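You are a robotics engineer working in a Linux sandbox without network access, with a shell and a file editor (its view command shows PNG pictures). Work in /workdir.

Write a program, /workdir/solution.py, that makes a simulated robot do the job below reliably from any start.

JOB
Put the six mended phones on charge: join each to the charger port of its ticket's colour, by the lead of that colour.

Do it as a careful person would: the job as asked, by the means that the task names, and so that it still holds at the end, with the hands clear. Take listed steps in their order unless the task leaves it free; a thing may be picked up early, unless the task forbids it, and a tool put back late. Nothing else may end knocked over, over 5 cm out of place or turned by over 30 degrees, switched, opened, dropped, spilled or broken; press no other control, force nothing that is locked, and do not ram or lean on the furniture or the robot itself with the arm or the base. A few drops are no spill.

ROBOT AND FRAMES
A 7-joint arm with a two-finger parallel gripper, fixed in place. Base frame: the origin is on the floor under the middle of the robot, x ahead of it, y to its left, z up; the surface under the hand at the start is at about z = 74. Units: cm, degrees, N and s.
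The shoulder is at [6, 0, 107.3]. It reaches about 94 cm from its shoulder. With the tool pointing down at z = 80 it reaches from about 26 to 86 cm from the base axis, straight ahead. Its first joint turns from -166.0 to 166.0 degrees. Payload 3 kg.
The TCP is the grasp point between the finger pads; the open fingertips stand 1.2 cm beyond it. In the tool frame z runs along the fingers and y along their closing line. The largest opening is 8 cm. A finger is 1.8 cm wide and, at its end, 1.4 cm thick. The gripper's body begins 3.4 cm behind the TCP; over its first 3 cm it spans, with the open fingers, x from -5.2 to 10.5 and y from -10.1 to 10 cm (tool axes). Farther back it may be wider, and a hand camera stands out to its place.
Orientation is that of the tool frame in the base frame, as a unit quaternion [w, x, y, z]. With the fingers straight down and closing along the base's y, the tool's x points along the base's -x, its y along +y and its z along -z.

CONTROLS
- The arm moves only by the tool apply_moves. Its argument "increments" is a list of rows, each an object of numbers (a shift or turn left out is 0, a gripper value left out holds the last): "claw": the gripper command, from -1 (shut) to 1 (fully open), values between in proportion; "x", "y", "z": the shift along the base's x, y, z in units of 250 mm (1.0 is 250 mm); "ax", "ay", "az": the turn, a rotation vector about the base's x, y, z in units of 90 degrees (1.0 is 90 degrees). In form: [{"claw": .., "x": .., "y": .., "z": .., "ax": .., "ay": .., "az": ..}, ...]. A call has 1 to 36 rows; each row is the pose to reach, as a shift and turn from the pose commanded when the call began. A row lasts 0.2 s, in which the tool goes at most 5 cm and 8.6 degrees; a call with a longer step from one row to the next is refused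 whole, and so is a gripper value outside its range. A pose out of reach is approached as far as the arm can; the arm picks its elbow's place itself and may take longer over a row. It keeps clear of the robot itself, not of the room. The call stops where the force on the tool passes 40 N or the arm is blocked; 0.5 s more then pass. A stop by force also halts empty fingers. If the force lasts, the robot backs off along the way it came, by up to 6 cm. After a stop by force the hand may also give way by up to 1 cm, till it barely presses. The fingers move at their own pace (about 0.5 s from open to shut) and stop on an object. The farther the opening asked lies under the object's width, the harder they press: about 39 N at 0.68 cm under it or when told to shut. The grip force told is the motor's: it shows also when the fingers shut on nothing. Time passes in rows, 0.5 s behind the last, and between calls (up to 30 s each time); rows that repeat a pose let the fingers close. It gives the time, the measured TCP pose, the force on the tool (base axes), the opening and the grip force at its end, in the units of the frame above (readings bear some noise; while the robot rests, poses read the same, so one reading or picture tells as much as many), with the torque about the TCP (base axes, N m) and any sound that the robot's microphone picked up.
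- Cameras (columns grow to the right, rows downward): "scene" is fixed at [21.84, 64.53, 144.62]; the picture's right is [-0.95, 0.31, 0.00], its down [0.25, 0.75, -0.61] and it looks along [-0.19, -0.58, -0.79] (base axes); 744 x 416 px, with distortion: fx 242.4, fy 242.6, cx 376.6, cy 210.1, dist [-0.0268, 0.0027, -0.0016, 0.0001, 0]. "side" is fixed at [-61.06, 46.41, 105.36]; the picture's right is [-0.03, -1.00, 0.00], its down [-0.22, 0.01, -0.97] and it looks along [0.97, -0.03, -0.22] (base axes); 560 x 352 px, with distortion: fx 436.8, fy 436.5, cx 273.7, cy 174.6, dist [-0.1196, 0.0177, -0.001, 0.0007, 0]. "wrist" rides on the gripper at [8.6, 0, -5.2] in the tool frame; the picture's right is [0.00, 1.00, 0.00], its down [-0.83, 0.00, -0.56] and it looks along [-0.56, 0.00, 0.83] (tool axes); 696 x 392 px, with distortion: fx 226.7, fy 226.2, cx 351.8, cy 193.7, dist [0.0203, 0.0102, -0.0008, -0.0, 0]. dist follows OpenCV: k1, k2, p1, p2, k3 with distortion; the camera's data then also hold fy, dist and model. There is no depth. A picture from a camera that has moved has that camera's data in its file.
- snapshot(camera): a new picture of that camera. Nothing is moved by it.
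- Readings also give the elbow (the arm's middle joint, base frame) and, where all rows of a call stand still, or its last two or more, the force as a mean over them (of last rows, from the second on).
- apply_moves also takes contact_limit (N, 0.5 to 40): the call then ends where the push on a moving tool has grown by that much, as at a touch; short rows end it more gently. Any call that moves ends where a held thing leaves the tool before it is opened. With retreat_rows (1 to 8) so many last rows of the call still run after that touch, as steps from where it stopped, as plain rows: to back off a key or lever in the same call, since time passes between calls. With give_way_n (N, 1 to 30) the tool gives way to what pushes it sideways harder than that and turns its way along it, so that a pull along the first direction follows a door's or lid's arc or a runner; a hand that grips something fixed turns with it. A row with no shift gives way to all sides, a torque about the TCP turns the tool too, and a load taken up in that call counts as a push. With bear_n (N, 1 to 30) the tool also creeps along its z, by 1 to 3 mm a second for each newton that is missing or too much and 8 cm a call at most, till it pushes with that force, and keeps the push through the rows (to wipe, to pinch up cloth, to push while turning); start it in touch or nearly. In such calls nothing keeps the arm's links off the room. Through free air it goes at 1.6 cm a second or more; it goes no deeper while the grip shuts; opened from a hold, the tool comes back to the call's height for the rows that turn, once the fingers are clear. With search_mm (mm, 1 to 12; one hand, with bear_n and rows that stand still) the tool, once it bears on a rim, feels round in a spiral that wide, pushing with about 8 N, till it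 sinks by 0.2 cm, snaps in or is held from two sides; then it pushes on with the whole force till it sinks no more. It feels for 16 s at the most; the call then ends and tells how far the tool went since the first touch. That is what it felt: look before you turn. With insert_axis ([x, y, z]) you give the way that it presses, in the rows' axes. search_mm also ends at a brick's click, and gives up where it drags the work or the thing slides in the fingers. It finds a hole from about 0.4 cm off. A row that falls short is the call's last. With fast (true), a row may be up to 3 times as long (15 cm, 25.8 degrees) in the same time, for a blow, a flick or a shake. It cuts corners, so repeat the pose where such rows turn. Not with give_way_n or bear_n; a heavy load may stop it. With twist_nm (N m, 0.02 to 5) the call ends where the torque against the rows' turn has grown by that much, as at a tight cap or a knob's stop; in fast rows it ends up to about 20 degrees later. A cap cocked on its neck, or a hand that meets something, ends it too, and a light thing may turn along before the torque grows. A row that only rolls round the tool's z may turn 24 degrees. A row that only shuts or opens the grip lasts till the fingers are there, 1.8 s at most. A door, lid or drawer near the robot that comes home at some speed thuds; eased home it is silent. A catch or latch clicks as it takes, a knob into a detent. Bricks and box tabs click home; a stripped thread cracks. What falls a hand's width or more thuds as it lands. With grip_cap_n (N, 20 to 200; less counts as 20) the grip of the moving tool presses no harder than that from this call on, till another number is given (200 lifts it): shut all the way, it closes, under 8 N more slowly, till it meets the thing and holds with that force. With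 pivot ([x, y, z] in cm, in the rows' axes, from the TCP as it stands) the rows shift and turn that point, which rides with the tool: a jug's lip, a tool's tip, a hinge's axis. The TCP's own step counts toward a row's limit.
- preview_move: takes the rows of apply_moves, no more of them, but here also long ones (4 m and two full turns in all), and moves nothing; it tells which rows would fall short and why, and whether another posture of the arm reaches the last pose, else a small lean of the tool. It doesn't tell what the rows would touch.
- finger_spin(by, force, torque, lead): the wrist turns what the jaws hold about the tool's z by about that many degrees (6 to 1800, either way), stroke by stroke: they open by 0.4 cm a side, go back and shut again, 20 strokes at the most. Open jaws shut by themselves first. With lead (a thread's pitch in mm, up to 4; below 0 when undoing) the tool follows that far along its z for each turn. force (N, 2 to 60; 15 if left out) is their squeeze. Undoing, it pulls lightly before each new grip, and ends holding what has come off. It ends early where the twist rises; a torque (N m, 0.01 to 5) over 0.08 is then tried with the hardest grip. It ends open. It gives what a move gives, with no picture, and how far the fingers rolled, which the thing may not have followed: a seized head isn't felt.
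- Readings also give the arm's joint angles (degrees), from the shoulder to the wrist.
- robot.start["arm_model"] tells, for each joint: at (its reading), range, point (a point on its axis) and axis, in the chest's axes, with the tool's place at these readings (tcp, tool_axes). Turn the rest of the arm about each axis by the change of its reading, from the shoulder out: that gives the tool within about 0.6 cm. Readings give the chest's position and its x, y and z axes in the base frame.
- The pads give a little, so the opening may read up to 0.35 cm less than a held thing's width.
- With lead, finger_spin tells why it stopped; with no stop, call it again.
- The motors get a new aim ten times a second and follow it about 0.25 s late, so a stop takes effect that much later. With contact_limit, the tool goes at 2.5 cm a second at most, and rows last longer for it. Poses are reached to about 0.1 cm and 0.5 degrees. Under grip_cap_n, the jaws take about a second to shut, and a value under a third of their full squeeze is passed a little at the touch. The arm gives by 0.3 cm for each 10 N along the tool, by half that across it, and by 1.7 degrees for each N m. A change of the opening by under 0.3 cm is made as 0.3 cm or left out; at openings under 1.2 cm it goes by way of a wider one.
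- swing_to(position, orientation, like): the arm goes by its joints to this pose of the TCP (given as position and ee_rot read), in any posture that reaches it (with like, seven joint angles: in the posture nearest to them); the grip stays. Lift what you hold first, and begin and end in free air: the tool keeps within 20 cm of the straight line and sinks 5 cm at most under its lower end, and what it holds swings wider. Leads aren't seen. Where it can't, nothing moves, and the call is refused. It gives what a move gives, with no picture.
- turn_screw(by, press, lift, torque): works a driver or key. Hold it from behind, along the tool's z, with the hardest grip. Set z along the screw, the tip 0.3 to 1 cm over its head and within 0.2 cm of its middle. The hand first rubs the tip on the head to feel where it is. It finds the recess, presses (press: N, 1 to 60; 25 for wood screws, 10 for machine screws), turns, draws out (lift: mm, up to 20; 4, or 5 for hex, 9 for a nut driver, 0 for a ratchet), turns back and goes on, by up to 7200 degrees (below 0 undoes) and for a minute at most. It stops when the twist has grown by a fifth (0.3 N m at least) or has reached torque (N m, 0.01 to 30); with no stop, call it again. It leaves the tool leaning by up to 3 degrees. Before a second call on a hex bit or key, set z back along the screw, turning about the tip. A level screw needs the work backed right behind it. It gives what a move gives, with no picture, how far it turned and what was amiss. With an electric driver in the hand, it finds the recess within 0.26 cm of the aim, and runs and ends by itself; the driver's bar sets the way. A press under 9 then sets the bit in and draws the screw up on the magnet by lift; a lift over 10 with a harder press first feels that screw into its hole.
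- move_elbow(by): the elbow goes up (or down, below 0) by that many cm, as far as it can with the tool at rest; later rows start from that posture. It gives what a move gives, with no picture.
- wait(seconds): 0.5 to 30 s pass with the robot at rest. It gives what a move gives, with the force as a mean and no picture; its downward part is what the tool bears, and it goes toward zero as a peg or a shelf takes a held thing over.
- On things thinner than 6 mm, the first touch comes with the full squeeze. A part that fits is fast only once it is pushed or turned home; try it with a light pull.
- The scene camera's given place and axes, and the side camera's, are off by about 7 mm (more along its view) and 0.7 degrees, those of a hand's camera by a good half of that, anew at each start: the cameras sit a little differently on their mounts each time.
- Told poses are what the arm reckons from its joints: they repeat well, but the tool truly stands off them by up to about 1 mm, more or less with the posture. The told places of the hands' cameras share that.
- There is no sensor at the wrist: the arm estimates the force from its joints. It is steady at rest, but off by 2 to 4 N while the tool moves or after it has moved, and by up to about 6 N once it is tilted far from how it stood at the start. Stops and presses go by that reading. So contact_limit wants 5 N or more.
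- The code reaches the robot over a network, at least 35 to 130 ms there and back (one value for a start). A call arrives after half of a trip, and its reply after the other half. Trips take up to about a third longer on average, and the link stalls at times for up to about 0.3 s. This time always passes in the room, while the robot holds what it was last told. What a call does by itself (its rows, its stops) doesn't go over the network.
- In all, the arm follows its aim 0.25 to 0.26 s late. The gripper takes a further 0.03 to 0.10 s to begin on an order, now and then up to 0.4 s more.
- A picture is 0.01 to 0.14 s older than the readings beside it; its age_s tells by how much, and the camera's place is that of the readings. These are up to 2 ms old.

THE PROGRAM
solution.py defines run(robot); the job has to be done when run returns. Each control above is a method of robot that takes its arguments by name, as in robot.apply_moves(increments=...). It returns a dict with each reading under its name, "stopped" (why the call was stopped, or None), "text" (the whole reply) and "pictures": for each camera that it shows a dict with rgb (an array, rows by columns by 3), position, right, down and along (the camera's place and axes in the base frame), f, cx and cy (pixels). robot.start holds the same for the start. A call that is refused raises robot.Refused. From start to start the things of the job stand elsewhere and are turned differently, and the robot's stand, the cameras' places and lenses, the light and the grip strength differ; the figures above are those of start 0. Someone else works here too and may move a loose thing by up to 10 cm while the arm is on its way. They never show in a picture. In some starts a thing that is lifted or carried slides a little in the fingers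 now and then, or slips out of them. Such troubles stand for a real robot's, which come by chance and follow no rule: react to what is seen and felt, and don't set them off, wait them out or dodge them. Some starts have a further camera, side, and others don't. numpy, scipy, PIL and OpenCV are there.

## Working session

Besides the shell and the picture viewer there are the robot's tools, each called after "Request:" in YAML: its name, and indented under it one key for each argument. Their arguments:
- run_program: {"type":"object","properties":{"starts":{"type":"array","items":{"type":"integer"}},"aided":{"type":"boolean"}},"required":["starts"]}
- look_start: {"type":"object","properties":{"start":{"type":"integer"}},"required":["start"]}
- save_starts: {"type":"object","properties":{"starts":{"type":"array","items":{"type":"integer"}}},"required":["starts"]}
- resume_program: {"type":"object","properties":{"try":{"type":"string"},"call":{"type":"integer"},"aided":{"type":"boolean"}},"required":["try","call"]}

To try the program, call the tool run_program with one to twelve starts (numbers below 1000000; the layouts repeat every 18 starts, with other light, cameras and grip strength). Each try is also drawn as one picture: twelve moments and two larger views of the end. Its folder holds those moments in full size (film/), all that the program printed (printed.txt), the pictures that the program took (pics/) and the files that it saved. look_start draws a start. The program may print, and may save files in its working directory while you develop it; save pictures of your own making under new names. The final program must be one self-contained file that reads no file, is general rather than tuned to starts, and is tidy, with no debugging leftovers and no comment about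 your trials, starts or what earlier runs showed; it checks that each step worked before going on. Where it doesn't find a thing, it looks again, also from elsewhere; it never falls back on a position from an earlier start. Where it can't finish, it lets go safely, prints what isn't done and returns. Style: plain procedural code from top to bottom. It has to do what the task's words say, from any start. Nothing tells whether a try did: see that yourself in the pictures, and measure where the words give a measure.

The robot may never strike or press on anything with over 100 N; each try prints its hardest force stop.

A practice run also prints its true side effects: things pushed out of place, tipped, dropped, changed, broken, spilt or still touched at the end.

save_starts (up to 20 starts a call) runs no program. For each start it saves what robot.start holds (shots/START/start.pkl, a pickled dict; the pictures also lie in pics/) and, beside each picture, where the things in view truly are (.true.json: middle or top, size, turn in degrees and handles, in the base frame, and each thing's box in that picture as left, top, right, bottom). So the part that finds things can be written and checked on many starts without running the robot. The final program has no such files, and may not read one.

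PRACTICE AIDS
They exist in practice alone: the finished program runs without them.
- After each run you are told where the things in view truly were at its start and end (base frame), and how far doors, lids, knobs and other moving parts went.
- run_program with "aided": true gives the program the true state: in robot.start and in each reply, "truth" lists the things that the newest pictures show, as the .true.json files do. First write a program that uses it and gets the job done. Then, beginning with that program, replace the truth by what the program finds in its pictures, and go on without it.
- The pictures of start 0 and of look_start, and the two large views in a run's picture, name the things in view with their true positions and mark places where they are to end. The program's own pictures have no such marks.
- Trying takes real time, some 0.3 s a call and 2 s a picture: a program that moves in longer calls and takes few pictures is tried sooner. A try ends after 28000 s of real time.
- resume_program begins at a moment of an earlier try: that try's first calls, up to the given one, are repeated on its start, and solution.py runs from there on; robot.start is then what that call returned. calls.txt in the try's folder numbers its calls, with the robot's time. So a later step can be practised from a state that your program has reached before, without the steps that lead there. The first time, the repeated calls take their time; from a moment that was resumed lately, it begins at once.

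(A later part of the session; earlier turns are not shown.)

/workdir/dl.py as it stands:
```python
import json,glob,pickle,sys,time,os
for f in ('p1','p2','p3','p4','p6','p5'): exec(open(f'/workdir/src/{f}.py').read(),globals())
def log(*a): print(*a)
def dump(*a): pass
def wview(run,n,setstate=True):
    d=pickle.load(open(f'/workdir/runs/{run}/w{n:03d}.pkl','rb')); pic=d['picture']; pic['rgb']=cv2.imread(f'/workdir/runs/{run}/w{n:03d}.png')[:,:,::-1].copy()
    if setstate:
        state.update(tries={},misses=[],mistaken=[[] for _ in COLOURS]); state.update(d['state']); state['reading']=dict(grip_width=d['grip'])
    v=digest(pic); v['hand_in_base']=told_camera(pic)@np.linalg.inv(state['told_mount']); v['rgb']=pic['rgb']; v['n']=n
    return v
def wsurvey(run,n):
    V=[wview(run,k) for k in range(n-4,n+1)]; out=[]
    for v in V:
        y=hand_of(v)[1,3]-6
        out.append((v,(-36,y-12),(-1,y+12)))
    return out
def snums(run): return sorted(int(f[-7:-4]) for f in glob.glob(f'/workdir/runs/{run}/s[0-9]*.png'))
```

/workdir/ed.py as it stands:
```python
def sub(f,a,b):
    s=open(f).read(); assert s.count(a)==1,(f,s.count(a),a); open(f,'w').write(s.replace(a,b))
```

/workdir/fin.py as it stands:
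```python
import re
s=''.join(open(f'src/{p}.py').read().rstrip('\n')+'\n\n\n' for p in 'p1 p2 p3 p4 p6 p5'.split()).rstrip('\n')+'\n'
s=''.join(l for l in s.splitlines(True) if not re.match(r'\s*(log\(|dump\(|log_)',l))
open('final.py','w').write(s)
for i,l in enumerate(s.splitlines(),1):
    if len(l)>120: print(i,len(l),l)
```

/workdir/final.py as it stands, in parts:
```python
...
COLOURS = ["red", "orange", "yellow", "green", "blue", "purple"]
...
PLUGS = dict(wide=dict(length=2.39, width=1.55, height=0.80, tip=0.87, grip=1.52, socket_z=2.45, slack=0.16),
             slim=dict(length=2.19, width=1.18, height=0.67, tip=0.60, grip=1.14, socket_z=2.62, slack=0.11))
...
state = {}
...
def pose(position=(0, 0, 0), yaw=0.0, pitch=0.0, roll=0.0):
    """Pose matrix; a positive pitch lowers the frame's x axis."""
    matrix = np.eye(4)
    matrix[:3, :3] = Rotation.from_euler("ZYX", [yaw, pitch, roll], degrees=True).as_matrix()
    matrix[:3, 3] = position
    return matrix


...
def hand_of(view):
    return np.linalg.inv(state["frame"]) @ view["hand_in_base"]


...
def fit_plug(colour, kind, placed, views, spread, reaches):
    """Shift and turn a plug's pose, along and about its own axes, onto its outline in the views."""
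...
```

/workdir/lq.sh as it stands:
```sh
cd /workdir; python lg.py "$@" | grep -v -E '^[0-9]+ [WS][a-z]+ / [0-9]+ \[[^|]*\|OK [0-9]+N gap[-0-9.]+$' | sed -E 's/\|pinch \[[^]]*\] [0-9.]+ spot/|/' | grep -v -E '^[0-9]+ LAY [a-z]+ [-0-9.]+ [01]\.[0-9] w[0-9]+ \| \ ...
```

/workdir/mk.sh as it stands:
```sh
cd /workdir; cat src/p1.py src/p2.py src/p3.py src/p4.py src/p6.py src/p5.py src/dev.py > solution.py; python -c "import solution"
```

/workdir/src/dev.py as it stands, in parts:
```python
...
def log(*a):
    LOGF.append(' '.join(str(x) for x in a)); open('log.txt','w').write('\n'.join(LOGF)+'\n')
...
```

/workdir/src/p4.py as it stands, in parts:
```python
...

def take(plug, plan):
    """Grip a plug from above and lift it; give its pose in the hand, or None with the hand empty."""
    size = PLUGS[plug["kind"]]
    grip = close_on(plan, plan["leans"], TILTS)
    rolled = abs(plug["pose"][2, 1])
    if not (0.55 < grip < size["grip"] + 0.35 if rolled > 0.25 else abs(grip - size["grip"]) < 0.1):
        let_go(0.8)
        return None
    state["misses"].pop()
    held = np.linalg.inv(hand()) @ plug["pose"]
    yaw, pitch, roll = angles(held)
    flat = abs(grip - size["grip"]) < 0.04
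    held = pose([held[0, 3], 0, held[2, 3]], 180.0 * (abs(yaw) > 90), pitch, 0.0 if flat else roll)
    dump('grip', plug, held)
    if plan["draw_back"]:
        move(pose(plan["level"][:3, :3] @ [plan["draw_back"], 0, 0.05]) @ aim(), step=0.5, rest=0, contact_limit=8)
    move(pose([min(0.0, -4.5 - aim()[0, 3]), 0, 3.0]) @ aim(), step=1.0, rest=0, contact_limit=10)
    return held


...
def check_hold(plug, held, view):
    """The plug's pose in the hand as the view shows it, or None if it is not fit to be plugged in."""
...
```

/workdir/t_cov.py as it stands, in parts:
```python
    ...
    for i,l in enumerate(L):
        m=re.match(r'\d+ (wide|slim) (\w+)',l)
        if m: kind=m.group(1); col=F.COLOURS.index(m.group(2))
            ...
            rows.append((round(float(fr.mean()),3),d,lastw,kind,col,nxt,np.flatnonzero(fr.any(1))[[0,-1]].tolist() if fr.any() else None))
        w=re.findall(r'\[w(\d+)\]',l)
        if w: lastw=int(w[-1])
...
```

Request:
run_program:
  starts: [444,463,482,501,520,539]

```text
start 444: the program ran to its end; ended at 1604 s after 1243 calls; force stops 0; side effects: none; picture: runs/037_start444/film.png
truly, at the start (base frame, cm): yellow lead middle [39.9, 8.6, 74.2]; wide yellow plug middle [52.2, 6.7, 74.4], turned -111.0 degrees; slim yellow plug middle [50.3, 1.8, 74.3], turned -111.0 degrees; red lead middle [30.2, 33.2, 74.2]; wide red plug middle [41.9, 28.9, 74.4], turned -122.0 degrees; slim red plug middle [39.1, 24.5, 74.3], turned -122.0 degrees; green lead middle [32.1, -16.9, 74.2]; wide green plug middle [43.2, -11.5, 74.4], turned -76.0 degrees; slim green plug middle [44.5, -16.5, 74.3], turned -76.0 degrees; purple lead middle [36.4, 21.3, 74.2]; wide purple plug middle [47.6, 15.9, 74.4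], turned -128.0 degrees; slim purple plug middle [44.4, 11.8, 74.3], turned -128.0 degrees; orange lead middle [35.9, -38.5, 74.2]; wide orange plug middle [46.2, -31.5, 74.4], turned -68.0 degrees; slim orange plug middle [48.1, -36.3, 74.3], turned -68.0 degrees; blue lead middle [38.0, -6.6, 74.2]
truly, at the end (base frame, cm): yellow lead middle [47.6, 16.9, 76.2]; wide yellow plug middle [55.2, 1.5, 76.4], turned -91.0 degrees; slim yellow plug middle [55.3, 32.2, 76.6], turned -89.0 degrees; red lead middle [44.9, 15.9, 75.2]; wide red plug middle [55.2, 7.8, 76.4], turned -93.0 degrees; slim red plug middle [55.3, 23.6, 76.6], turned -90.0 degrees; green lead middle [43.8, 7.0, 75.1]; wide green plug middle [55.2, -1.7, 76.3], turned 94.0 degrees; slim green plug middle [55.3, 14.9, 76.6], turned 92.0 degrees; purple lead middle [43.8, -14.3, 75.4]; wide purple plug middle [55.2, -7.8, 76.4], turned -87.0 degrees; slim purple plug middle [55.3, -15.0, 76.6], turned -90.0 degrees; orange lead middle [45.7, -9.3, 75.0]; wide orange plug middle [55.2, 4.7, 76.4], turned -92.0 degrees; slim orange plug middle [55.3, -23.6, 76.6], turned -91.0 degrees; blue lead middle [47.5, -19.0, 76.0]

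start 463: the program ran to its end; ended at 1317 s after 1035 calls; force stops 0; side effects: none; picture: runs/037_start463/film.png
truly, at the start (base frame, cm): yellow lead middle [25.6, 39.1, 74.3]; wide yellow plug middle [29.6, 50.9, 74.4], turned -32.0 degrees; slim yellow plug middle [33.8, 48.2, 74.3], turned -31.0 degrees; red lead middle [5.4, 52.0, 74.2]; wide red plug middle [12.7, 62.0, 74.4], turned -48.0 degrees; slim red plug middle [16.2, 58.1, 74.3], turned -48.0 degrees; green lead middle [44.0, 25.1, 74.2]; wide green plug middle [48.6, 36.7, 74.4], turned -34.0 degrees; slim green plug middle [52.9, 33.8, 74.3], turned -34.0 degrees; purple lead middle [19.3, 48.9, 74.2]; wide purple plug middle [21.3, 61.2, 74.4], turned -21.0 degrees; slim purple plug middle [26.1, 59.3, 74.3], turned -21.0 degrees; orange lead middle [47.3, 16.4, 74.2]; wide orange plug middle [54.3, 26.7, 74.4], turned -47.0 degrees; slim orange plug middle [57.9, 22.9, 74.3], turned -47.0 degrees; blue lead middle [25.5, 38.1, 74.3]
truly, at the end (base frame, cm): yellow lead middle [21.4, 59.6, 76.1]; wide yellow plug middle [38.0, 54.3, 76.4], turned -45.0 degrees; slim yellow plug middle [16.3, 76.0, 76.6], turned -44.0 degrees; red lead middle [20.4, 57.6, 75.1]; wide red plug middle [33.5, 58.7, 76.4], turned -46.0 degrees; slim red plug middle [22.4, 69.9, 76.6], turned -44.0 degrees; green lead middle [27.1, 50.9, 75.2]; wide green plug middle [40.0, 52.2, 76.4], turned -49.0 degrees; slim green plug middle [28.5, 63.8, 76.6], turned -44.0 degrees; purple lead middle [38.5, 36.8, 75.1]; wide purple plug middle [44.6, 47.7, 76.4], turned -42.0 degrees; slim purple plug middle [49.7, 42.7, 76.6], turned -45.0 degrees; orange lead middle [38.8, 39.8, 75.2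]; wide orange plug middle [35.7, 56.5, 76.4], turned -46.0 degrees; slim orange plug middle [55.8, 36.6, 76.6], turned -45.0 degrees; blue lead middle [45.0, 33.3, 75.4]

start 482: the program ran to its end; ended at 1331 s after 1083 calls; force stops 0; side effects: none; picture: runs/037_start482/film.png
truly, at the start (base frame, cm): yellow lead middle [21.5, 50.0, 74.2]; wide yellow plug middle [29.7, 59.4, 74.4], turned -53.0 degrees; slim yellow plug middle [32.8, 55.2, 74.3], turned -53.0 degrees; red lead middle [2.4, 66.3, 74.2]; wide red plug middle [9.9, 76.2, 74.4], turned -49.0 degrees; slim red plug middle [13.3, 72.3, 74.3], turned -49.0 degrees; green lead middle [39.1, 32.1, 74.2]; wide green plug middle [47.1, 41.7, 74.4], turned -52.0 degrees; slim green plug middle [50.3, 37.5, 74.3], turned -52.0 degrees; purple lead middle [11.7, 60.5, 74.2]; wide purple plug middle [20.0, 69.7, 74.4], turned -54.0 degrees; slim purple plug middle [23.0, 65.4, 74.3], turned -54.0 degrees; orange lead middle [47.2, 28.6, 74.2]; wide orange plug middle [57.7, 35.2, 74.4], turned -70.0 degrees; slim orange plug middle [59.5, 30.3, 74.3], turned -70.0 degrees; blue lead middle [30.8, 38.3, 74.2]
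truly, at the end (base frame, cm): yellow lead middle [21.0, 66.1, 75.8]; wide yellow plug middle [37.9, 61.4, 76.4], turned -45.0 degrees; slim yellow plug middle [16.3, 83.1, 76.6], turned 135.0 degrees; red lead middle [20.5, 64.5, 75.1]; wide red plug middle [33.5, 65.8, 76.4], turned -46.0 degrees; slim red plug middle [22.4, 77.1, 76.6], turned -45.0 degrees; green lead middle [27.1, 58.1, 75.1]; wide green plug middle [40.2, 59.1, 76.3], turned -43.0 degrees; slim green plug middle [28.5, 70.9, 76.6], turned -44.0 degrees; purple lead middle [38.5, 43.9, 75.1]; wide purple plug middle [44.6, 54.7, 76.4], turned -43.0 degrees; slim purple plug middle [49.7, 49.7, 76.6], turned -45.0 degrees; orange lead middle [39.0, 46.8, 75.1]; wide orange plug middle [35.7, 63.6, 76.4], turned -46.0 degrees; slim orange plug middle [55.8, 43.6, 76.6], turned -46.0 degrees; blue lead middle [45.0, 40.3, 75.3]

start 501: the program ran to its end; ended at 1715 s after 1322 calls; force stops 0; side effects: none; picture: runs/037_start501/film.png
truly, at the start (base frame, cm): yellow lead middle [15.8, 50.2, 74.2]; wide yellow plug middle [25.8, 57.5, 74.4], turned -66.0 degrees; slim yellow plug middle [27.9, 52.7, 74.3], turned -66.0 degrees; red lead middle [-2.0, 58.8, 74.3]; wide red plug middle [2.5, 70.4, 74.4], turned -34.0 degrees; slim red plug middle [6.7, 67.6, 74.4], turned -35.0 degrees; green lead middle [29.0, 24.2, 74.2]; wide green plug middle [34.0, 36.8, 74.4], turned -29.0 degrees; slim green plug middle [36.6, 32.0, 74.4], turned -27.0 degrees; purple lead middle [5.4, 60.2, 74.3]; wide purple plug middle [16.6, 65.7, 74.4], turned -75.0 degrees; slim purple plug middle [17.8, 60.6, 74.3], turned -76.0 degrees; orange lead middle [35.6, 21.5, 74.2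]; wide orange plug middle [42.9, 31.5, 74.4], turned -44.0 degrees; slim orange plug middle [46.4, 27.7, 74.3], turned -49.0 degrees; blue lead middle [29.2, 35.8, 74.2]
truly, at the end (base frame, cm): yellow lead middle [18.1, 63.5, 76.2]; wide yellow plug middle [34.4, 57.9, 76.4], turned -45.0 degrees; slim yellow plug middle [12.8, 79.6, 76.6], turned -44.0 degrees; red lead middle [16.9, 61.3, 75.2]; wide red plug middle [30.0, 62.2, 76.4], turned -46.0 degrees; slim red plug middle [18.9, 73.5, 76.6], turned -44.0 degrees; green lead middle [23.5, 54.3, 75.2]; wide green plug middle [36.5, 55.7, 76.3], turned -49.0 degrees; slim green plug middle [25.0, 67.3, 76.6], turned -44.0 degrees; purple lead middle [34.8, 40.6, 75.1]; wide purple plug middle [41.0, 51.2, 76.4], turned -42.0 degrees; slim purple plug middle [46.2, 46.2, 76.6], turned -46.0 degrees; orange lead middle [35.3, 43.3, 75.0]; wide orange plug middle [32.2, 60.0, 76.4], turned -45.0 degrees; slim orange plug middle [52.2, 40.1, 76.6], turned -46.0 degrees; blue lead middle [41.3, 37.2, 75.4]

start 520: the program ran to its end; ended at 1684 s after 1370 calls; force stops 0; side effects: none; picture: runs/037_start520/film.png
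truly, at the start (base frame, cm): yellow lead middle [15.5, 50.6, 74.2]; wide yellow plug middle [21.8, 61.3, 74.4], turned -43.0 degrees; slim yellow plug middle [25.6, 57.8, 74.3], turned -43.0 degrees; red lead middle [-1.1, 69.5, 74.3]; wide red plug middle [6.7, 79.1, 74.4], turned -48.0 degrees; slim red plug middle [9.8, 75.4, 74.3], turned -51.0 degrees; green lead middle [22.1, 34.2, 74.3]; wide green plug middle [30.7, 42.3, 74.4], turned -62.0 degrees; slim green plug middle [34.0, 39.0, 74.3], turned -56.0 degrees; purple lead middle [4.9, 65.3, 74.2]; wide purple plug middle [16.7, 69.3, 74.4], turned -80.0 degrees; slim purple plug middle [17.2, 64.2, 74.3], turned -84.0 degrees; orange lead middle [42.5, 23.7, 74.2]; wide orange plug middle [43.2, 36.1, 74.4], turned -15.0 degrees; slim orange plug middle [48.2, 34.8, 74.3], turned -15.0 degrees; blue lead middle [20.8, 38.4, 74.3]
truly, at the end (base frame, cm): yellow lead middle [14.2, 66.5, 76.0]; wide yellow plug middle [30.9, 61.4, 76.4], turned -45.0 degrees; slim yellow plug middle [9.3, 83.1, 76.6], turned -44.0 degrees; red lead middle [13.6, 64.4, 75.1]; wide red plug middle [26.5, 65.8, 76.4], turned -47.0 degrees; slim red plug middle [15.3, 77.0, 76.6], turned -45.0 degrees; green lead middle [20.5, 57.9, 75.4]; wide green plug middle [33.0, 59.2, 76.3], turned -49.0 degrees; slim green plug middle [21.4, 70.9, 76.6], turned -44.0 degrees; purple lead middle [31.8, 43.6, 75.1]; wide purple plug middle [37.5, 54.7, 76.4], turned -42.0 degrees; slim purple plug middle [42.7, 49.7, 76.6], turned -44.0 degrees; orange lead middle [31.8, 46.8, 75.0]; wide orange plug middle [28.7, 63.5, 76.4], turned -45.0 degrees; slim orange plug middle [48.7, 43.7, 76.6], turned -46.0 degrees; blue lead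 middle [37.9, 40.4, 75.3]

start 539: the program ran to its end; ended at 1594 s after 1180 calls; force stops 0; side effects: none; picture: runs/037_start539/film.png
truly, at the start (base frame, cm): yellow lead middle [24.6, 40.5, 74.3]; wide yellow plug middle [33.9, 48.7, 74.4], turned -60.0 degrees; slim yellow plug middle [36.4, 44.2, 74.3], turned -62.0 degrees; red lead middle [9.3, 61.7, 74.2]; wide red plug middle [15.2, 72.6, 74.4], turned -41.0 degrees; slim red plug middle [19.1, 69.2, 74.3], turned -41.0 degrees; green lead middle [48.8, 16.8, 74.4]; wide green plug middle [48.9, 29.6, 74.4], turned -15.0 degrees; slim green plug middle [53.9, 27.6, 74.4], turned -10.0 degrees; purple lead middle [16.3, 41.7, 74.3]; wide purple plug middle [19.1, 54.3, 74.4], turned -22.0 degrees; slim purple plug middle [22.8, 51.6, 74.3], turned -23.0 degrees; orange lead middle [49.5, 19.2, 74.3]; wide orange plug middle [59.3, 26.8, 74.4], turned -59.0 degrees; slim orange plug middle [61.6, 22.2, 74.3], turned -64.0 degrees; blue lead middle [33.2, 28.8, 74.2]
truly, at the end (base frame, cm): yellow lead middle [24.9, 55.9, 76.1]; wide yellow plug middle [41.5, 50.8, 76.4], turned -45.0 degrees; slim yellow plug middle [19.9, 72.5, 76.6], turned -44.0 degrees; red lead middle [24.1, 53.6, 75.1]; wide red plug middle [37.1, 55.2, 76.4], turned -46.0 degrees; slim red plug middle [25.9, 66.4, 76.6], turned -45.0 degrees; green lead middle [31.4, 47.0, 75.4]; wide green plug middle [43.7, 48.5, 76.3], turned -42.0 degrees; slim green plug middle [32.0, 60.3, 76.6], turned -44.0 degrees; purple lead middle [42.7, 32.7, 75.1]; wide purple plug middle [48.1, 44.1, 76.4], turned -43.0 degrees; slim purple plug middle [53.2, 39.1, 76.6], turned -45.0 degrees; orange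 lead middle [42.5, 36.2, 75.0]; wide orange plug middle [39.2, 53.0, 76.4], turned -47.0 degrees; slim orange plug middle [59.3, 33.1, 76.6], turned -46.0 degrees; blue lead middle [48.7, 29.7, 75.3]
```

```bash
cd /workdir && W=230 sh lq.sh 037_start444 037_start463 037_start482 037_start501 037_start520 037_start539; grep -c UNCLEAN runs/03[67]*/log.txt | tr '\n' ' '
```

```text
== 037_start444
0 LAY red 32.0 0.1 w19 |UW -40 -38 | [-31.8 39.4] -0.0 off 2.4 c 0.5 90.0
7 Worange / 8 [-11 -26.8 0.4] [0 0 0] w72 |P1.05 e-1.5 h-0.8 |OK 24N gap-0.07
13 Wblue / 4 [-10 -34.8 0.8] [0 0 90] w118 |I z0.78 p0 r90 s0.9 |G0.79 |put down [-12 -24 0] |rolled -38 |UW -72 -66 |UW -63 -63
17 Syellow / 2 [-8.4 34.4 0.3] [0 0 0] w148 |P2.44 e1.25 h-0.3 |H dx-0.93 dz-0.02 p-2 r-0 s0.57 c0.0 g1.12 w |put down [-11.6 26 0] |STOP[-11.49 26.04 0.74]
19 Wyellow / 1 [-7.3 38.4 0.4] [10 0 0] w164 |STOP[-2.54 1.64 2.72] |landed 0.0 0.0 [-0.04 0.06 0.57] |STOP[-3.59 0.9 2.12] |OK 13N gap0.05
SEAT Sy-9 Sr-7 Sg-7 Wr7 Wo9 Wy6 Wg12 Wb5 Wp7 Sp-3 So-9 Sb-6 |home 12 t 1604.4
== 037_start463
0 LAY red 32.0 0.1 w14 | [-32.2 20.6] 173.0 off 4.6 c 0.5 90.0
13 Wyellow / 3 [-8.9 37.9 0.4] [0 0 0] w114 |H dx-0.02 dz-0.04 p-6 r-0 s0.75 c0.0 g1.48 w |OK 17N gap0.02
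SEAT Sy-8 Sr-5 Sg-8 Wr7 Wo9 Wy3 Wg8 Wb6 Wp8 Sp-10 So-10 Sb-9 |home 12 t 1317.0
== 037_start482
14 Syellow / 2 [-9.9 29.1 0.3] [0 0 0] w125 |H dx0.13 dz-0.03 p-8 r-1 s0.7 c0.0 g1.13 w |out of reach |put down [-18.4 32.2 0]
15 Wyellow / 2 [-13.3 36.4 0.4] [-10 0 0] w133 |STOP[-2.64 1.46 2.69] |landed 0.0 0.0 [-0.02 -0.07 0.53] |OK 22N gap-0.0
SEAT Sb-8 So-11 Sp-5 Wp8 Wb5 Wg12 Wy4 Wo9 Wr8 Sg-9 Sr-6 Sy3 |home 12 t 1330.9
== 037_start501
0 LAY red 32.0 0.1 w12 | [-31.9 23.9] -172.0 off 4.3 c 0.7 90.0
1 Sred / 12 [-16.8 22.2 0.3] [-30 0 0] w19 |P13.35 e0.25 h-0.3 |DP[0.5 0.5 0.5 0.5 0.6 0.6 0.7 0.7 0.8 0.8 0.9 1.0 1.0 1.1 1.1 1.4 2.9 5.3 10.2 12.5] 11.4 |drag [-22.5 25.4] [1.2 5.9 -0] 6.8
4 LAY green 36.0 4.0 w44 | [-32 -16.4] 4.0 off 6.8 c 0.5 DRAG
5 LAY orange -32.0 0.1 w51 | [-31.9 -27.3] -8.0 off 5.2 c 1.0 DRAG
10 Wpurple / 8 [-9.4 -30.5 0.4] [-10 0 0] w88 |FAIL 32N gap0.54 |FAIL 34N gap0.48 |OK 22N gap-0.18
17 Wyellow / 3 [-3.7 33.3 0.4] [-20 0 0] w144 |P18.28 e-2.75 h-0.8 |DP[0.2 0.3 0.4 0.4 0.5 0.5 0.6 0.7 0.7 0.8 0.8 0.9 1.0 1.0 1.1 1.1 1.4 4.9 9.6 17.3] 16.3 |drag [-8.2 35] [-5.6 2.2 -0] 0.0
20 Wblue / 2 [-10.1 -29.8 0.4] [20 0 0] w168 |STOP[-2.62 -4.54 2.59] |landed 0.0 0.0 [0.03 0.14 0.39] |STOP[-3.73 -5.34 2.22] |OK 18N gap-0.06
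SEAT Sy-12 Sr-9 Sg-10 Wr7 Wo12 Wy6 Wg14 Wb6 Wp9 Sp-6 So-12 Sb-11 |home 12 t 1715.2
== 037_start520
9 LAY green 32.5 0.1 w82 | [-27.3 -8.1] -16.0 off 8.8 c 3.1 DRAG
10 LAY blue -32.5 0.1 w89 |no pinch [-28.1 -16.2 0.2]
11 LAY blue -32.5 0.1 w96 | [-24.2 -16.3] -150.0 off 4.0 c 11.6 90.0 |STOP[-24.27 -16.33 0.35]
12 LAY blue -32.5 0.1 w103 | [-24.7 -16.5] -163.0 off 3.6 c 11.5 90.0 |STOP[-24.69 -16.66 0.34] |STOP[-24.76 -16.58 0.32]
13 LAY green 32.5 0.1 w110 | [-22.6 -10.4] -21.0 off 5.4 c 3.0 90.0
15 Wgreen / 5 [-19.5 40.5 0.4] [70 0 0] w125 |H dx0.13 dz-0.02 p5 r-1 s0.58 c0.0 g1.5 w |OK 20N gap-0.09
18 Wyellow / 3 [-8.4 37.6 0.4] [0 0 0] w148 |P1.2 e-0.2 h-0.2 |OK 21N gap-0.12
20 Wblue / 2 [-10.1 -29.8 0.4] [-10 0 0] w163 |STOP[-2.72 -4.57 2.65] |landed 0.0 0.0 [-0.1 0.11 0.48] |OK 18N gap-0.04
SEAT Sy-11 Sr-7 Sg-6 Wr4 Wo12 Wy4 Wg11 Wb4 Wp8 Sp-3 So-10 Sb-7 |home 12 t 1684.0
== 037_start539
3 Wgreen / 10 [-15.2 32.9 0.4] [-10 0 0] w42 |P46.43 e-0.8 h-0.8 |DP[1.1 1.4 3.8 5.6 6.0 7.5 8.4 10.5 10.6 13.3 13.9 15.4 19.1 20.9 21.2 23.9 38.1 47.2 51.6 51.7] 44.4 |drag [-27.3 32.9] [-0.2 -4 -0] 13.6
4 Sgreen / 9 [-14.5 35.8 0.3] [30 0 0] w51 |P5.2 e1.0 h-0.3 |H dx-0.35 dz0.00 p1 r0 s0.54 c0.0 g1.15 w |OK 18N gap-0.07
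5 Wgreen / 8 [-15.1 32 0.4] [50 0 0] w59 |I z0.6 p-0 r38 s0.61 |P15.29 e-2.75 h-0.8 |DP[1.0 1.4 1.7 1.8 2.7 3.9 5.0 6.3 7.9 8.6 10.8 11.3 12.5 12.6 13.3 13.3 13.6 14.1 15.3 16.1] 13.3 |drag [-17 29.6] [-2.5 -3.1 -0] 2.7 |UW -35 -3
6 Wgreen / 8 [-17.6 29.1 0.4] [50 0 0] w68 |I z0.56 p1 r2 s0.77 |OK 18N gap0.07
14 Wblue / 4 [-10.6 -28.1 0.4] [-10 0 0] w129 |P39.41 e-2.75 h-0.8 |DP[0.3 0.4 0.4 0.5 0.5 0.6 0.7 0.7 0.8 0.8 0.9 1.0 1.0 1.1 1.1 2.6 6.4 12.3 20.0 27.3] 37.4 |drag [-15.8 -27.4] [-6 0.5 -0] 0.1
SEAT Sy-9 Sr-5 Sg-6 Wr4 Wo10 Wy3 Wg12 Wb4 Wp7 Sp-4 So-9 Sb-7 |home 12 t 1593.5
runs/036_start330/log.txt:0 runs/036_start349/log.txt:0 runs/036_start368/log.txt:0 runs/036_start387/log.txt:0 runs/036_start406/log.txt:0 runs/036_start425/log.txt:0 runs/037_start444/log.txt:0 runs/037_start463/log.txt:0 runs/037_start482/log.txt:0 runs/037_start501/log.txt:0 runs/037_start520/log.txt:0 runs/037_start539/log.txt:0 
```

```bash
cd /workdir && grep -A13 '^10 wide purple' runs/037_start501/log.txt | cut -c1-330; grep -h -B2 -E "push False" runs/030_start80/log.txt | cut -c1-330
```

```text
10 wide purple plug of 8 [ -9.4 -30.5   0.4] [-10.   0.   0.] t 750.0 [w88] [w89]
  inspect [ -9.35 -30.33   0.45] [-4. -0.  6.] [0.85 0.93] 0.77 [1.78, 1.38, 1.78, 1.62, 1.78]
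  plan {'cost': 0.0, 'hold': -0.2, 'opening': 2.52, 'entry': -0.2, 'gap': 2.52, 'side': 0.0, 'squeeze': 200.0, 'draw_back': -0.0} way 1.0
  grip 1.48 [ -9.5  -30.3    0.23] [-0.2  1.  -0.1] [w90]
  held [0.17 0.   0.2 ] [0.  3.1 5.9] -> [0.28 0.04 0.16] [0.2 2.4 4.8] [0.71] cov 0.0 1.48
  socket [0.01 0.01 0.  ] [0.8]
  push False [0.5 1.2 0.6] [-0.54  0.11 -0.01] -1.02:0.97:[0,0,1] -0.87:0.89:[1,0,1] -0.72:0.74:[3,1,2] -0.57:0.63:[5,0,2] -0.42:0.57:[6,0,2] -0.27:0.55:[11,1,1] -0.12:0.54:[16,0,-2] 0.03:0.54:[22,2,-4] 0.18:0.55:[25,1,-6] 0.33:0.54:[32,2,-7] [w91]
  held [0.28 0.04 0.16] [0.2 2.4 4.8] -> [0.33 0.04 0.13] [0.3 2.  3.8] [0.75] cov 0.0 1.48
  socket [ 0.    0.01 -0.01] [0.8]
  push False [ 0.1  1.3 -0.3] [-0.48  0.08 -0.03] -1.02:0.96:[0,0,-1] -0.87:0.84:[0,0,0] -0.72:0.69:[1,1,1] -0.57:0.57:[3,0,0] -0.42:0.53:[6,0,1] -0.27:0.49:[10,1,-2] -0.12:0.49:[15,1,-3] 0.03:0.48:[18,2,-4] 0.18:0.48:[24,2,-6] 0.33:0.48:[27,2,-7] 0.48:0.48:[34,3,-9] [w92]
  held [0.33 0.04 0.13] [0.3 2.  3.8] -> [0.38 0.02 0.1 ] [-0.3  2.   0.8] [0.74] cov 0.0 1.48
  socket [ 0.01 -0.   -0.02] [0.81]
  push True [-1.3  1.2 -0.9] [ 0.18  0.08 -0.05] -1.02:1.0:[0,1,0] -0.87:0.87:[0,0,0] -0.72:0.7:[0,0,2] -0.57:0.62:[3,1,2] -0.42:0.51:[4,0,2] -0.27:0.43:[7,1,0] -0.12:0.43:[9,1,0] 0.03:0.36:[13,1,-1] 0.18:0.14:[12,1,0] 0.33:-0.11:[9,0,0] 0.48:-0.11:[14,1,-1] 0.63:-0.11:[16,1,-2] 0.78:-0.18:[22,1,-4] [w93] [w94] [w95] [w96] [w97]
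  costs {'p': -70.0, 'y': 6.2, 'g': 0.5, 'b': 13.4}
  held [0.28 0.   0.13] [0.  3.9 0. ] -> [0.26 0.03 0.19] [-0.1  3.2 -2.5] [0.68] cov 0.0 1.51
  socket [-0.03  0.02  0.02] [0.76]
  push False [ 0.3  0.4 -0.6] [-0.52 -0.   -0.12] -1.02:1.09:[0,0,0] -0.87:0.89:[0,-1,-2] -0.72:0.76:[0,-1,1] -0.57:0.7:[3,0,1] -0.42:0.6:[4,-1,1] -0.27:0.55:[9,0,0] -0.12:0.53:[12,0,-1] 0.03:0.53:[16,1,-2] 0.18:0.52:[22,1,-4] 0.33:0.53:[25,2,-5] 0.48:0.53:[32,2,-7] 0.63:0.52:[35,3,-8] [w103]
```

```bash
cd /workdir && python - <<'E'
import glob,re,numpy as np
R=[]
for f in sorted(glob.glob('runs/0[23]*_start*/log.txt')):
    kind=None; held=None
    for l in open(f):
        m=re.match(r'\d+ (wide|slim) ',l)
        if m: kind=m.group(1)
        if l.startswith('  held'):
            g=re.findall(r'\[([^\]]*)\]',l); held=[float(x) for x in (g[0]+' '+g[1]+' '+g[2]+' '+g[3]).split()]+[float(re.search(r'cov \S+ (\S+)',l).group(1))]
        if l.startswith('  push') and held:
            pk=max([int(x) for x in re.findall(r':\[(-?\d+),',l)] or [0])
            R.append((kind,'True' in l[:12],held[5],held[11],held[7],held[12],pk,f.split('/')[1])); held=None
W=[r for r in R if r[0]=='wide']
r=np.array([abs(x[3]) for x in W]); ok=np.array([x[1] for x in W]); pk=np.array([x[6] for x in W])
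for a,b in((0,.5),(.5,1),(1,1.5),(1.5,2),(2,2.5),(2.5,3.5),(3.5,20)):
    m=(r>=a)&(r<b); print(a,b,m.sum(),(~ok[m]).sum(),np.round(pk[m&ok].mean(),1) if (m&ok).any() else '')
for x in W:
    if abs(x[3])>2.3: print(x)
print(np.percentile([x[5] for x in W],[0,1,5,50,95,100]))
print(np.corrcoef([x[3] for x in W],[x[4] for x in W])[0,1])
E
```

```text
0 0.5 161 7 17.2
0.5 1 77 1 18.1
1 1.5 33 0 18.8
1.5 2 17 1 19.9
2 2.5 4 2 26.5
2.5 3.5 6 3 28.3
3.5 20 3 2 10.0
('wide', True, -4.9, -4.6, -0.02, 1.48, 10, '022_start9')
('wide', True, 0.0, -3.4, 0.0, 1.54, 19, '022_start9')
('wide', False, 0.0, -2.5, 0.03, 1.51, 35, '030_start80')
('wide', True, 0.0, -2.7, 0.07, 1.5, 32, '036_start330')
('wide', True, 0.0, -3.0, 0.07, 1.5, 34, '036_start330')
('wide', False, 0.0, -2.9, -0.01, 1.5, 33, '036_start425')
('wide', False, -2.9, -2.7, -0.01, 1.5, 34, '036_start425')
('wide', False, 5.9, 4.8, 0.04, 1.48, 32, '037_start501')
('wide', False, 4.8, 3.8, 0.04, 1.48, 34, '037_start501')
[1.46 1.48 1.48 1.5  1.52 1.54]
-0.04144432009505105
```

```bash
cd /workdir && python - <<'E'
from ed import sub
f='src/p4.py'
sub(f,'''    flat = abs(grip - size["grip"]) < 0.04
    held = pose([held[0, 3], 0, held[2, 3]], 180.0 * (abs(yaw) > 90), pitch, 0.0 if flat else roll)
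''','''    held = pose([held[0, 3], 0, held[2, 3]], 180.0 * (abs(yaw) > 90), pitch, 0.0 if held_square(plug) else roll)
''')
sub(f,'''def take(plug, plan):''','''def held_square(plug):
    """Whether the opening shows that the plug's sides lie flat on the pads."""
    return -0.08 < state["reading"]["grip_width"] - PLUGS[plug["kind"]]["grip"] < 0.04


def take(plug, plan):''')
sub(f,'''    size = PLUGS[plug["kind"]]
    fits = [fit_plug(plug["colour"], plug["kind"], hand_of(view) @ held @ pose([slide, 0, 0]), [view],
                     [0.3, 0.1, 0.1, 2, 5, 5], [10, 7, 4, 3, 2, 2]) for slide in (0.0, 0.5, -0.5)]
''','''    size, spread = PLUGS[plug["kind"]], [0.3, 0.1, 0.1, 2, 5, 0.7 if held_square(plug) else 5]
    fits = [fit_plug(plug["colour"], plug["kind"], hand_of(view) @ held @ pose([slide, 0, 0]), [view], spread,
                     [10, 7, 4, 3, 2, 2]) for slide in (0.0, 0.5, -0.5)]
''')
E
cat > t_roll.py <<'E'
exec(open('dl.py').read())
import re
out=[]; LG=[]
def log(*a): LG.append(a)
for f in sorted(glob.glob('runs/03[0367]_start*/log.txt')):
    d=f.split('/')[1]; kind=None; lastw=None
    for l in open(f):
        m=re.match(r'\d+ (wide|slim) (\w+)',l)
        if m: kind=m.group(1); col=COLOURS.index(m.group(2))
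        if l.startswith('  held'):
            g=[[float(x) for x in s.split()] for s in re.findall(r'\[([^\]]*)\]',l)[:5]]
            v=wview(d,lastw); plug=dict(colour=col,kind=kind); LG.clear()
            r=check_hold(plug,pose(g[0],g[1][0],g[1][1],0 if held_square(plug) else g[1][2]),v)
            a=LG[0]; out.append([kind=='wide',g[3][2],a[5][2],*(a[4]-g[2]),a[5][1]-g[3][1],g[4][0],a[6][0],r is None,held_square(plug)])
            if abs(g[3][2])>2.3 and kind=='wide' or r is None: print(d,kind,g[2],g[3],g[4],'->',a[4],a[5],a[6],r is None)
        w=re.findall(r'\[w(\d+)\]',l)
        if w: lastw=int(w[-1])
o=np.array(out,float); np.set_printoptions(suppress=True,precision=2); print(len(o),o[:,-1].mean()); print(np.percentile(o[:,1:9],[0,1,50,99,100],axis=0))
E
python t_roll.py
```

```text
030_start80 wide [0.26, 0.03, 0.19] [-0.1, 3.2, -2.5] [0.68] -> [0.24 0.04 0.18] [-0.   2.5 -0.1] [0.71] False
033_start117 slim [-0.38, 0.03, 0.19] [0.3, 2.0, -0.1] [0.74] -> [-0.37  0.03  0.18] [0.3 2.2 0. ] [0.75] True
036_start330 wide [0.2, 0.07, 0.17] [-0.5, 3.6, -2.7] [0.75] -> [0.19 0.08 0.17] [-0.7  2.5 -0.1] [0.72] False
036_start330 wide [0.25, 0.07, 0.12] [-0.5, 3.0, -3.0] [0.77] -> [0.26 0.09 0.11] [-0.   2.9 -0.1] [0.75] False
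036_start425 wide [0.3, -0.01, 0.19] [-0.1, 5.9, -2.9] [0.58] -> [0.26 0.   0.19] [ 0.1  6.2 -0. ] [0.53] False
036_start425 wide [0.26, -0.01, 0.2] [-0.2, 8.0, -2.7] [0.64] -> [ 0.24 -0.    0.19] [-0.9  7.4 -0.1] [0.58] False
037_start444 slim [-0.65, 0.01, 0.12] [0.4, 2.2, -0.1] [0.57] -> [-0.64  0.01  0.12] [0.6 2.1 0. ] [0.6] True
037_start501 wide [0.28, 0.04, 0.16] [0.2, 2.4, 4.8] [0.71] -> [0.28 0.02 0.16] [-0.1  4.2 -0. ] [0.73] False
037_start501 wide [0.33, 0.04, 0.13] [0.3, 2.0, 3.8] [0.75] -> [0.36 0.03 0.13] [0.2 3.  0. ] [0.72] False
340 1.0
[[-3.   -0.2  -0.17 -0.02 -0.02 -2.6   0.42  0.42]
 [-2.62 -0.1  -0.04 -0.01 -0.01 -1.06  0.5   0.51]
 [-0.2   0.    0.    0.    0.    0.    0.72  0.71]
 [ 1.8   0.1   0.02  0.01  0.01  0.62  0.82  0.82]
 [ 4.8   0.2   0.04  0.02  0.13  1.8   0.83  0.83]]
```

```bash
cd /workdir && python fin.py && python flake.py final.py && cp final.py solution.py && cp -r src old/src_038 && cp final.py old/final_038.py && python -c "import solution" && grep -n -E "^\s*#" solution.py; grep -n -i -E "log\(|dump|open\(|pickle|truth" solution.py; sed -n '/^def held_square/,/^def trace_cable/p;/^def other_lead_in_jaws/,/^def put_down/p' solution.py
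```

```text
unused globals ['run']
move UNDEFINED {'rest', 'step', 'opening'}
{'ports', 'on_top', 'aim_in_base', 'misses', 'goes', 'tries', 'frame', 'robot', 'mount', 'span', 'wall', 'edge', 'home', 'mistaken', 'phones', 'told_mount', 'reading'}
53:# ---------------------------------------------------------------- geometry
80:# ---------------------------------------------------------------- arm
204:# ---------------------------------------------------------------- pictures
284:# ---------------------------------------------------------------- fitting outlines
358:# ---------------------------------------------------------------- charger and phones
500:# ---------------------------------------------------------------- plugs
612:# ---------------------------------------------------------------- finding a plug and a way to take it
816:# ---------------------------------------------------------------- taking, carrying and plugging in
1081:# ---------------------------------------------------------------- laying a lead out
1212:# ---------------------------------------------------------------- the job
def held_square(plug):
    """Whether the opening shows that the plug's sides lie flat on the pads."""
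    return -0.08 < state["reading"]["grip_width"] - PLUGS[plug["kind"]]["grip"] < 0.04


def take(plug, plan):
    """Grip a plug from above and lift it; give its pose in the hand, or None with the hand empty."""
    size = PLUGS[plug["kind"]]
    grip = close_on(plan, plan["leans"], TILTS)
    rolled = abs(plug["pose"][2, 1])
    if not (0.55 < grip < size["grip"] + 0.35 if rolled > 0.25 else abs(grip - size["grip"]) < 0.1):
        let_go(0.8)
        return None
    state["misses"].pop()
    held = np.linalg.inv(hand()) @ plug["pose"]
    yaw, pitch, roll = angles(held)
    held = pose([held[0, 3], 0, held[2, 3]], 180.0 * (abs(yaw) > 90), pitch, 0.0 if held_square(plug) else roll)
    if plan["draw_back"]:
        move(pose(plan["level"][:3, :3] @ [plan["draw_back"], 0, 0.05]) @ aim(), step=0.5, rest=0, contact_limit=8)
    move(pose([min(0.0, -4.5 - aim()[0, 3]), 0, 3.0]) @ aim(), step=1.0, rest=0, contact_limit=10)
    return held


def trace_cable(plug, view):
def other_lead_in_jaws(plug, view):
    """Whether the view shows another lead's colour between the fingers that hold this plug."""
    between = grid(np.arange(-0.5, 1.45, 0.1), np.linspace(-0.4, 0.4, 7) * PLUGS[plug["kind"]]["grip"], 0.6)
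    seen = sample(view["label"], project(view, between, state["mount"]), BARE, smooth=False)
    return np.mean((seen >= 0) & (seen != plug["colour"])) > 0.15


def check_hold(plug, held, view):
    """The plug's pose in the hand as the view shows it, or None if it is not fit to be plugged in."""
    size, spread = PLUGS[plug["kind"]], [0.3, 0.1, 0.1, 2, 5, 0.7 if held_square(plug) else 5]
    fits = [fit_plug(plug["colour"], plug["kind"], hand_of(view) @ held @ pose([slide, 0, 0]), [view], spread,
                     [10, 7, 4, 3, 2, 2]) for slide in (0.0, 0.5, -0.5)]
    placed, support = max(fits, key=lambda it: it[1][0] + 0.1 * (it is fits[0]))
    seen = np.linalg.inv(hand_of(view)) @ placed
    if support[0] < 0.3 or other_lead_in_jaws(plug, view):
        return None
    if abs(state["reading"]["grip_width"] - size["grip"]) > 0.18 or abs(angles(seen)[2]) > 12:
        return None
    return seen if seen[0, 3] + size["length"] / 2 > FINGER_WIDTH / 2 + 0.1 else None


def put_down(plug, held, survey):
```

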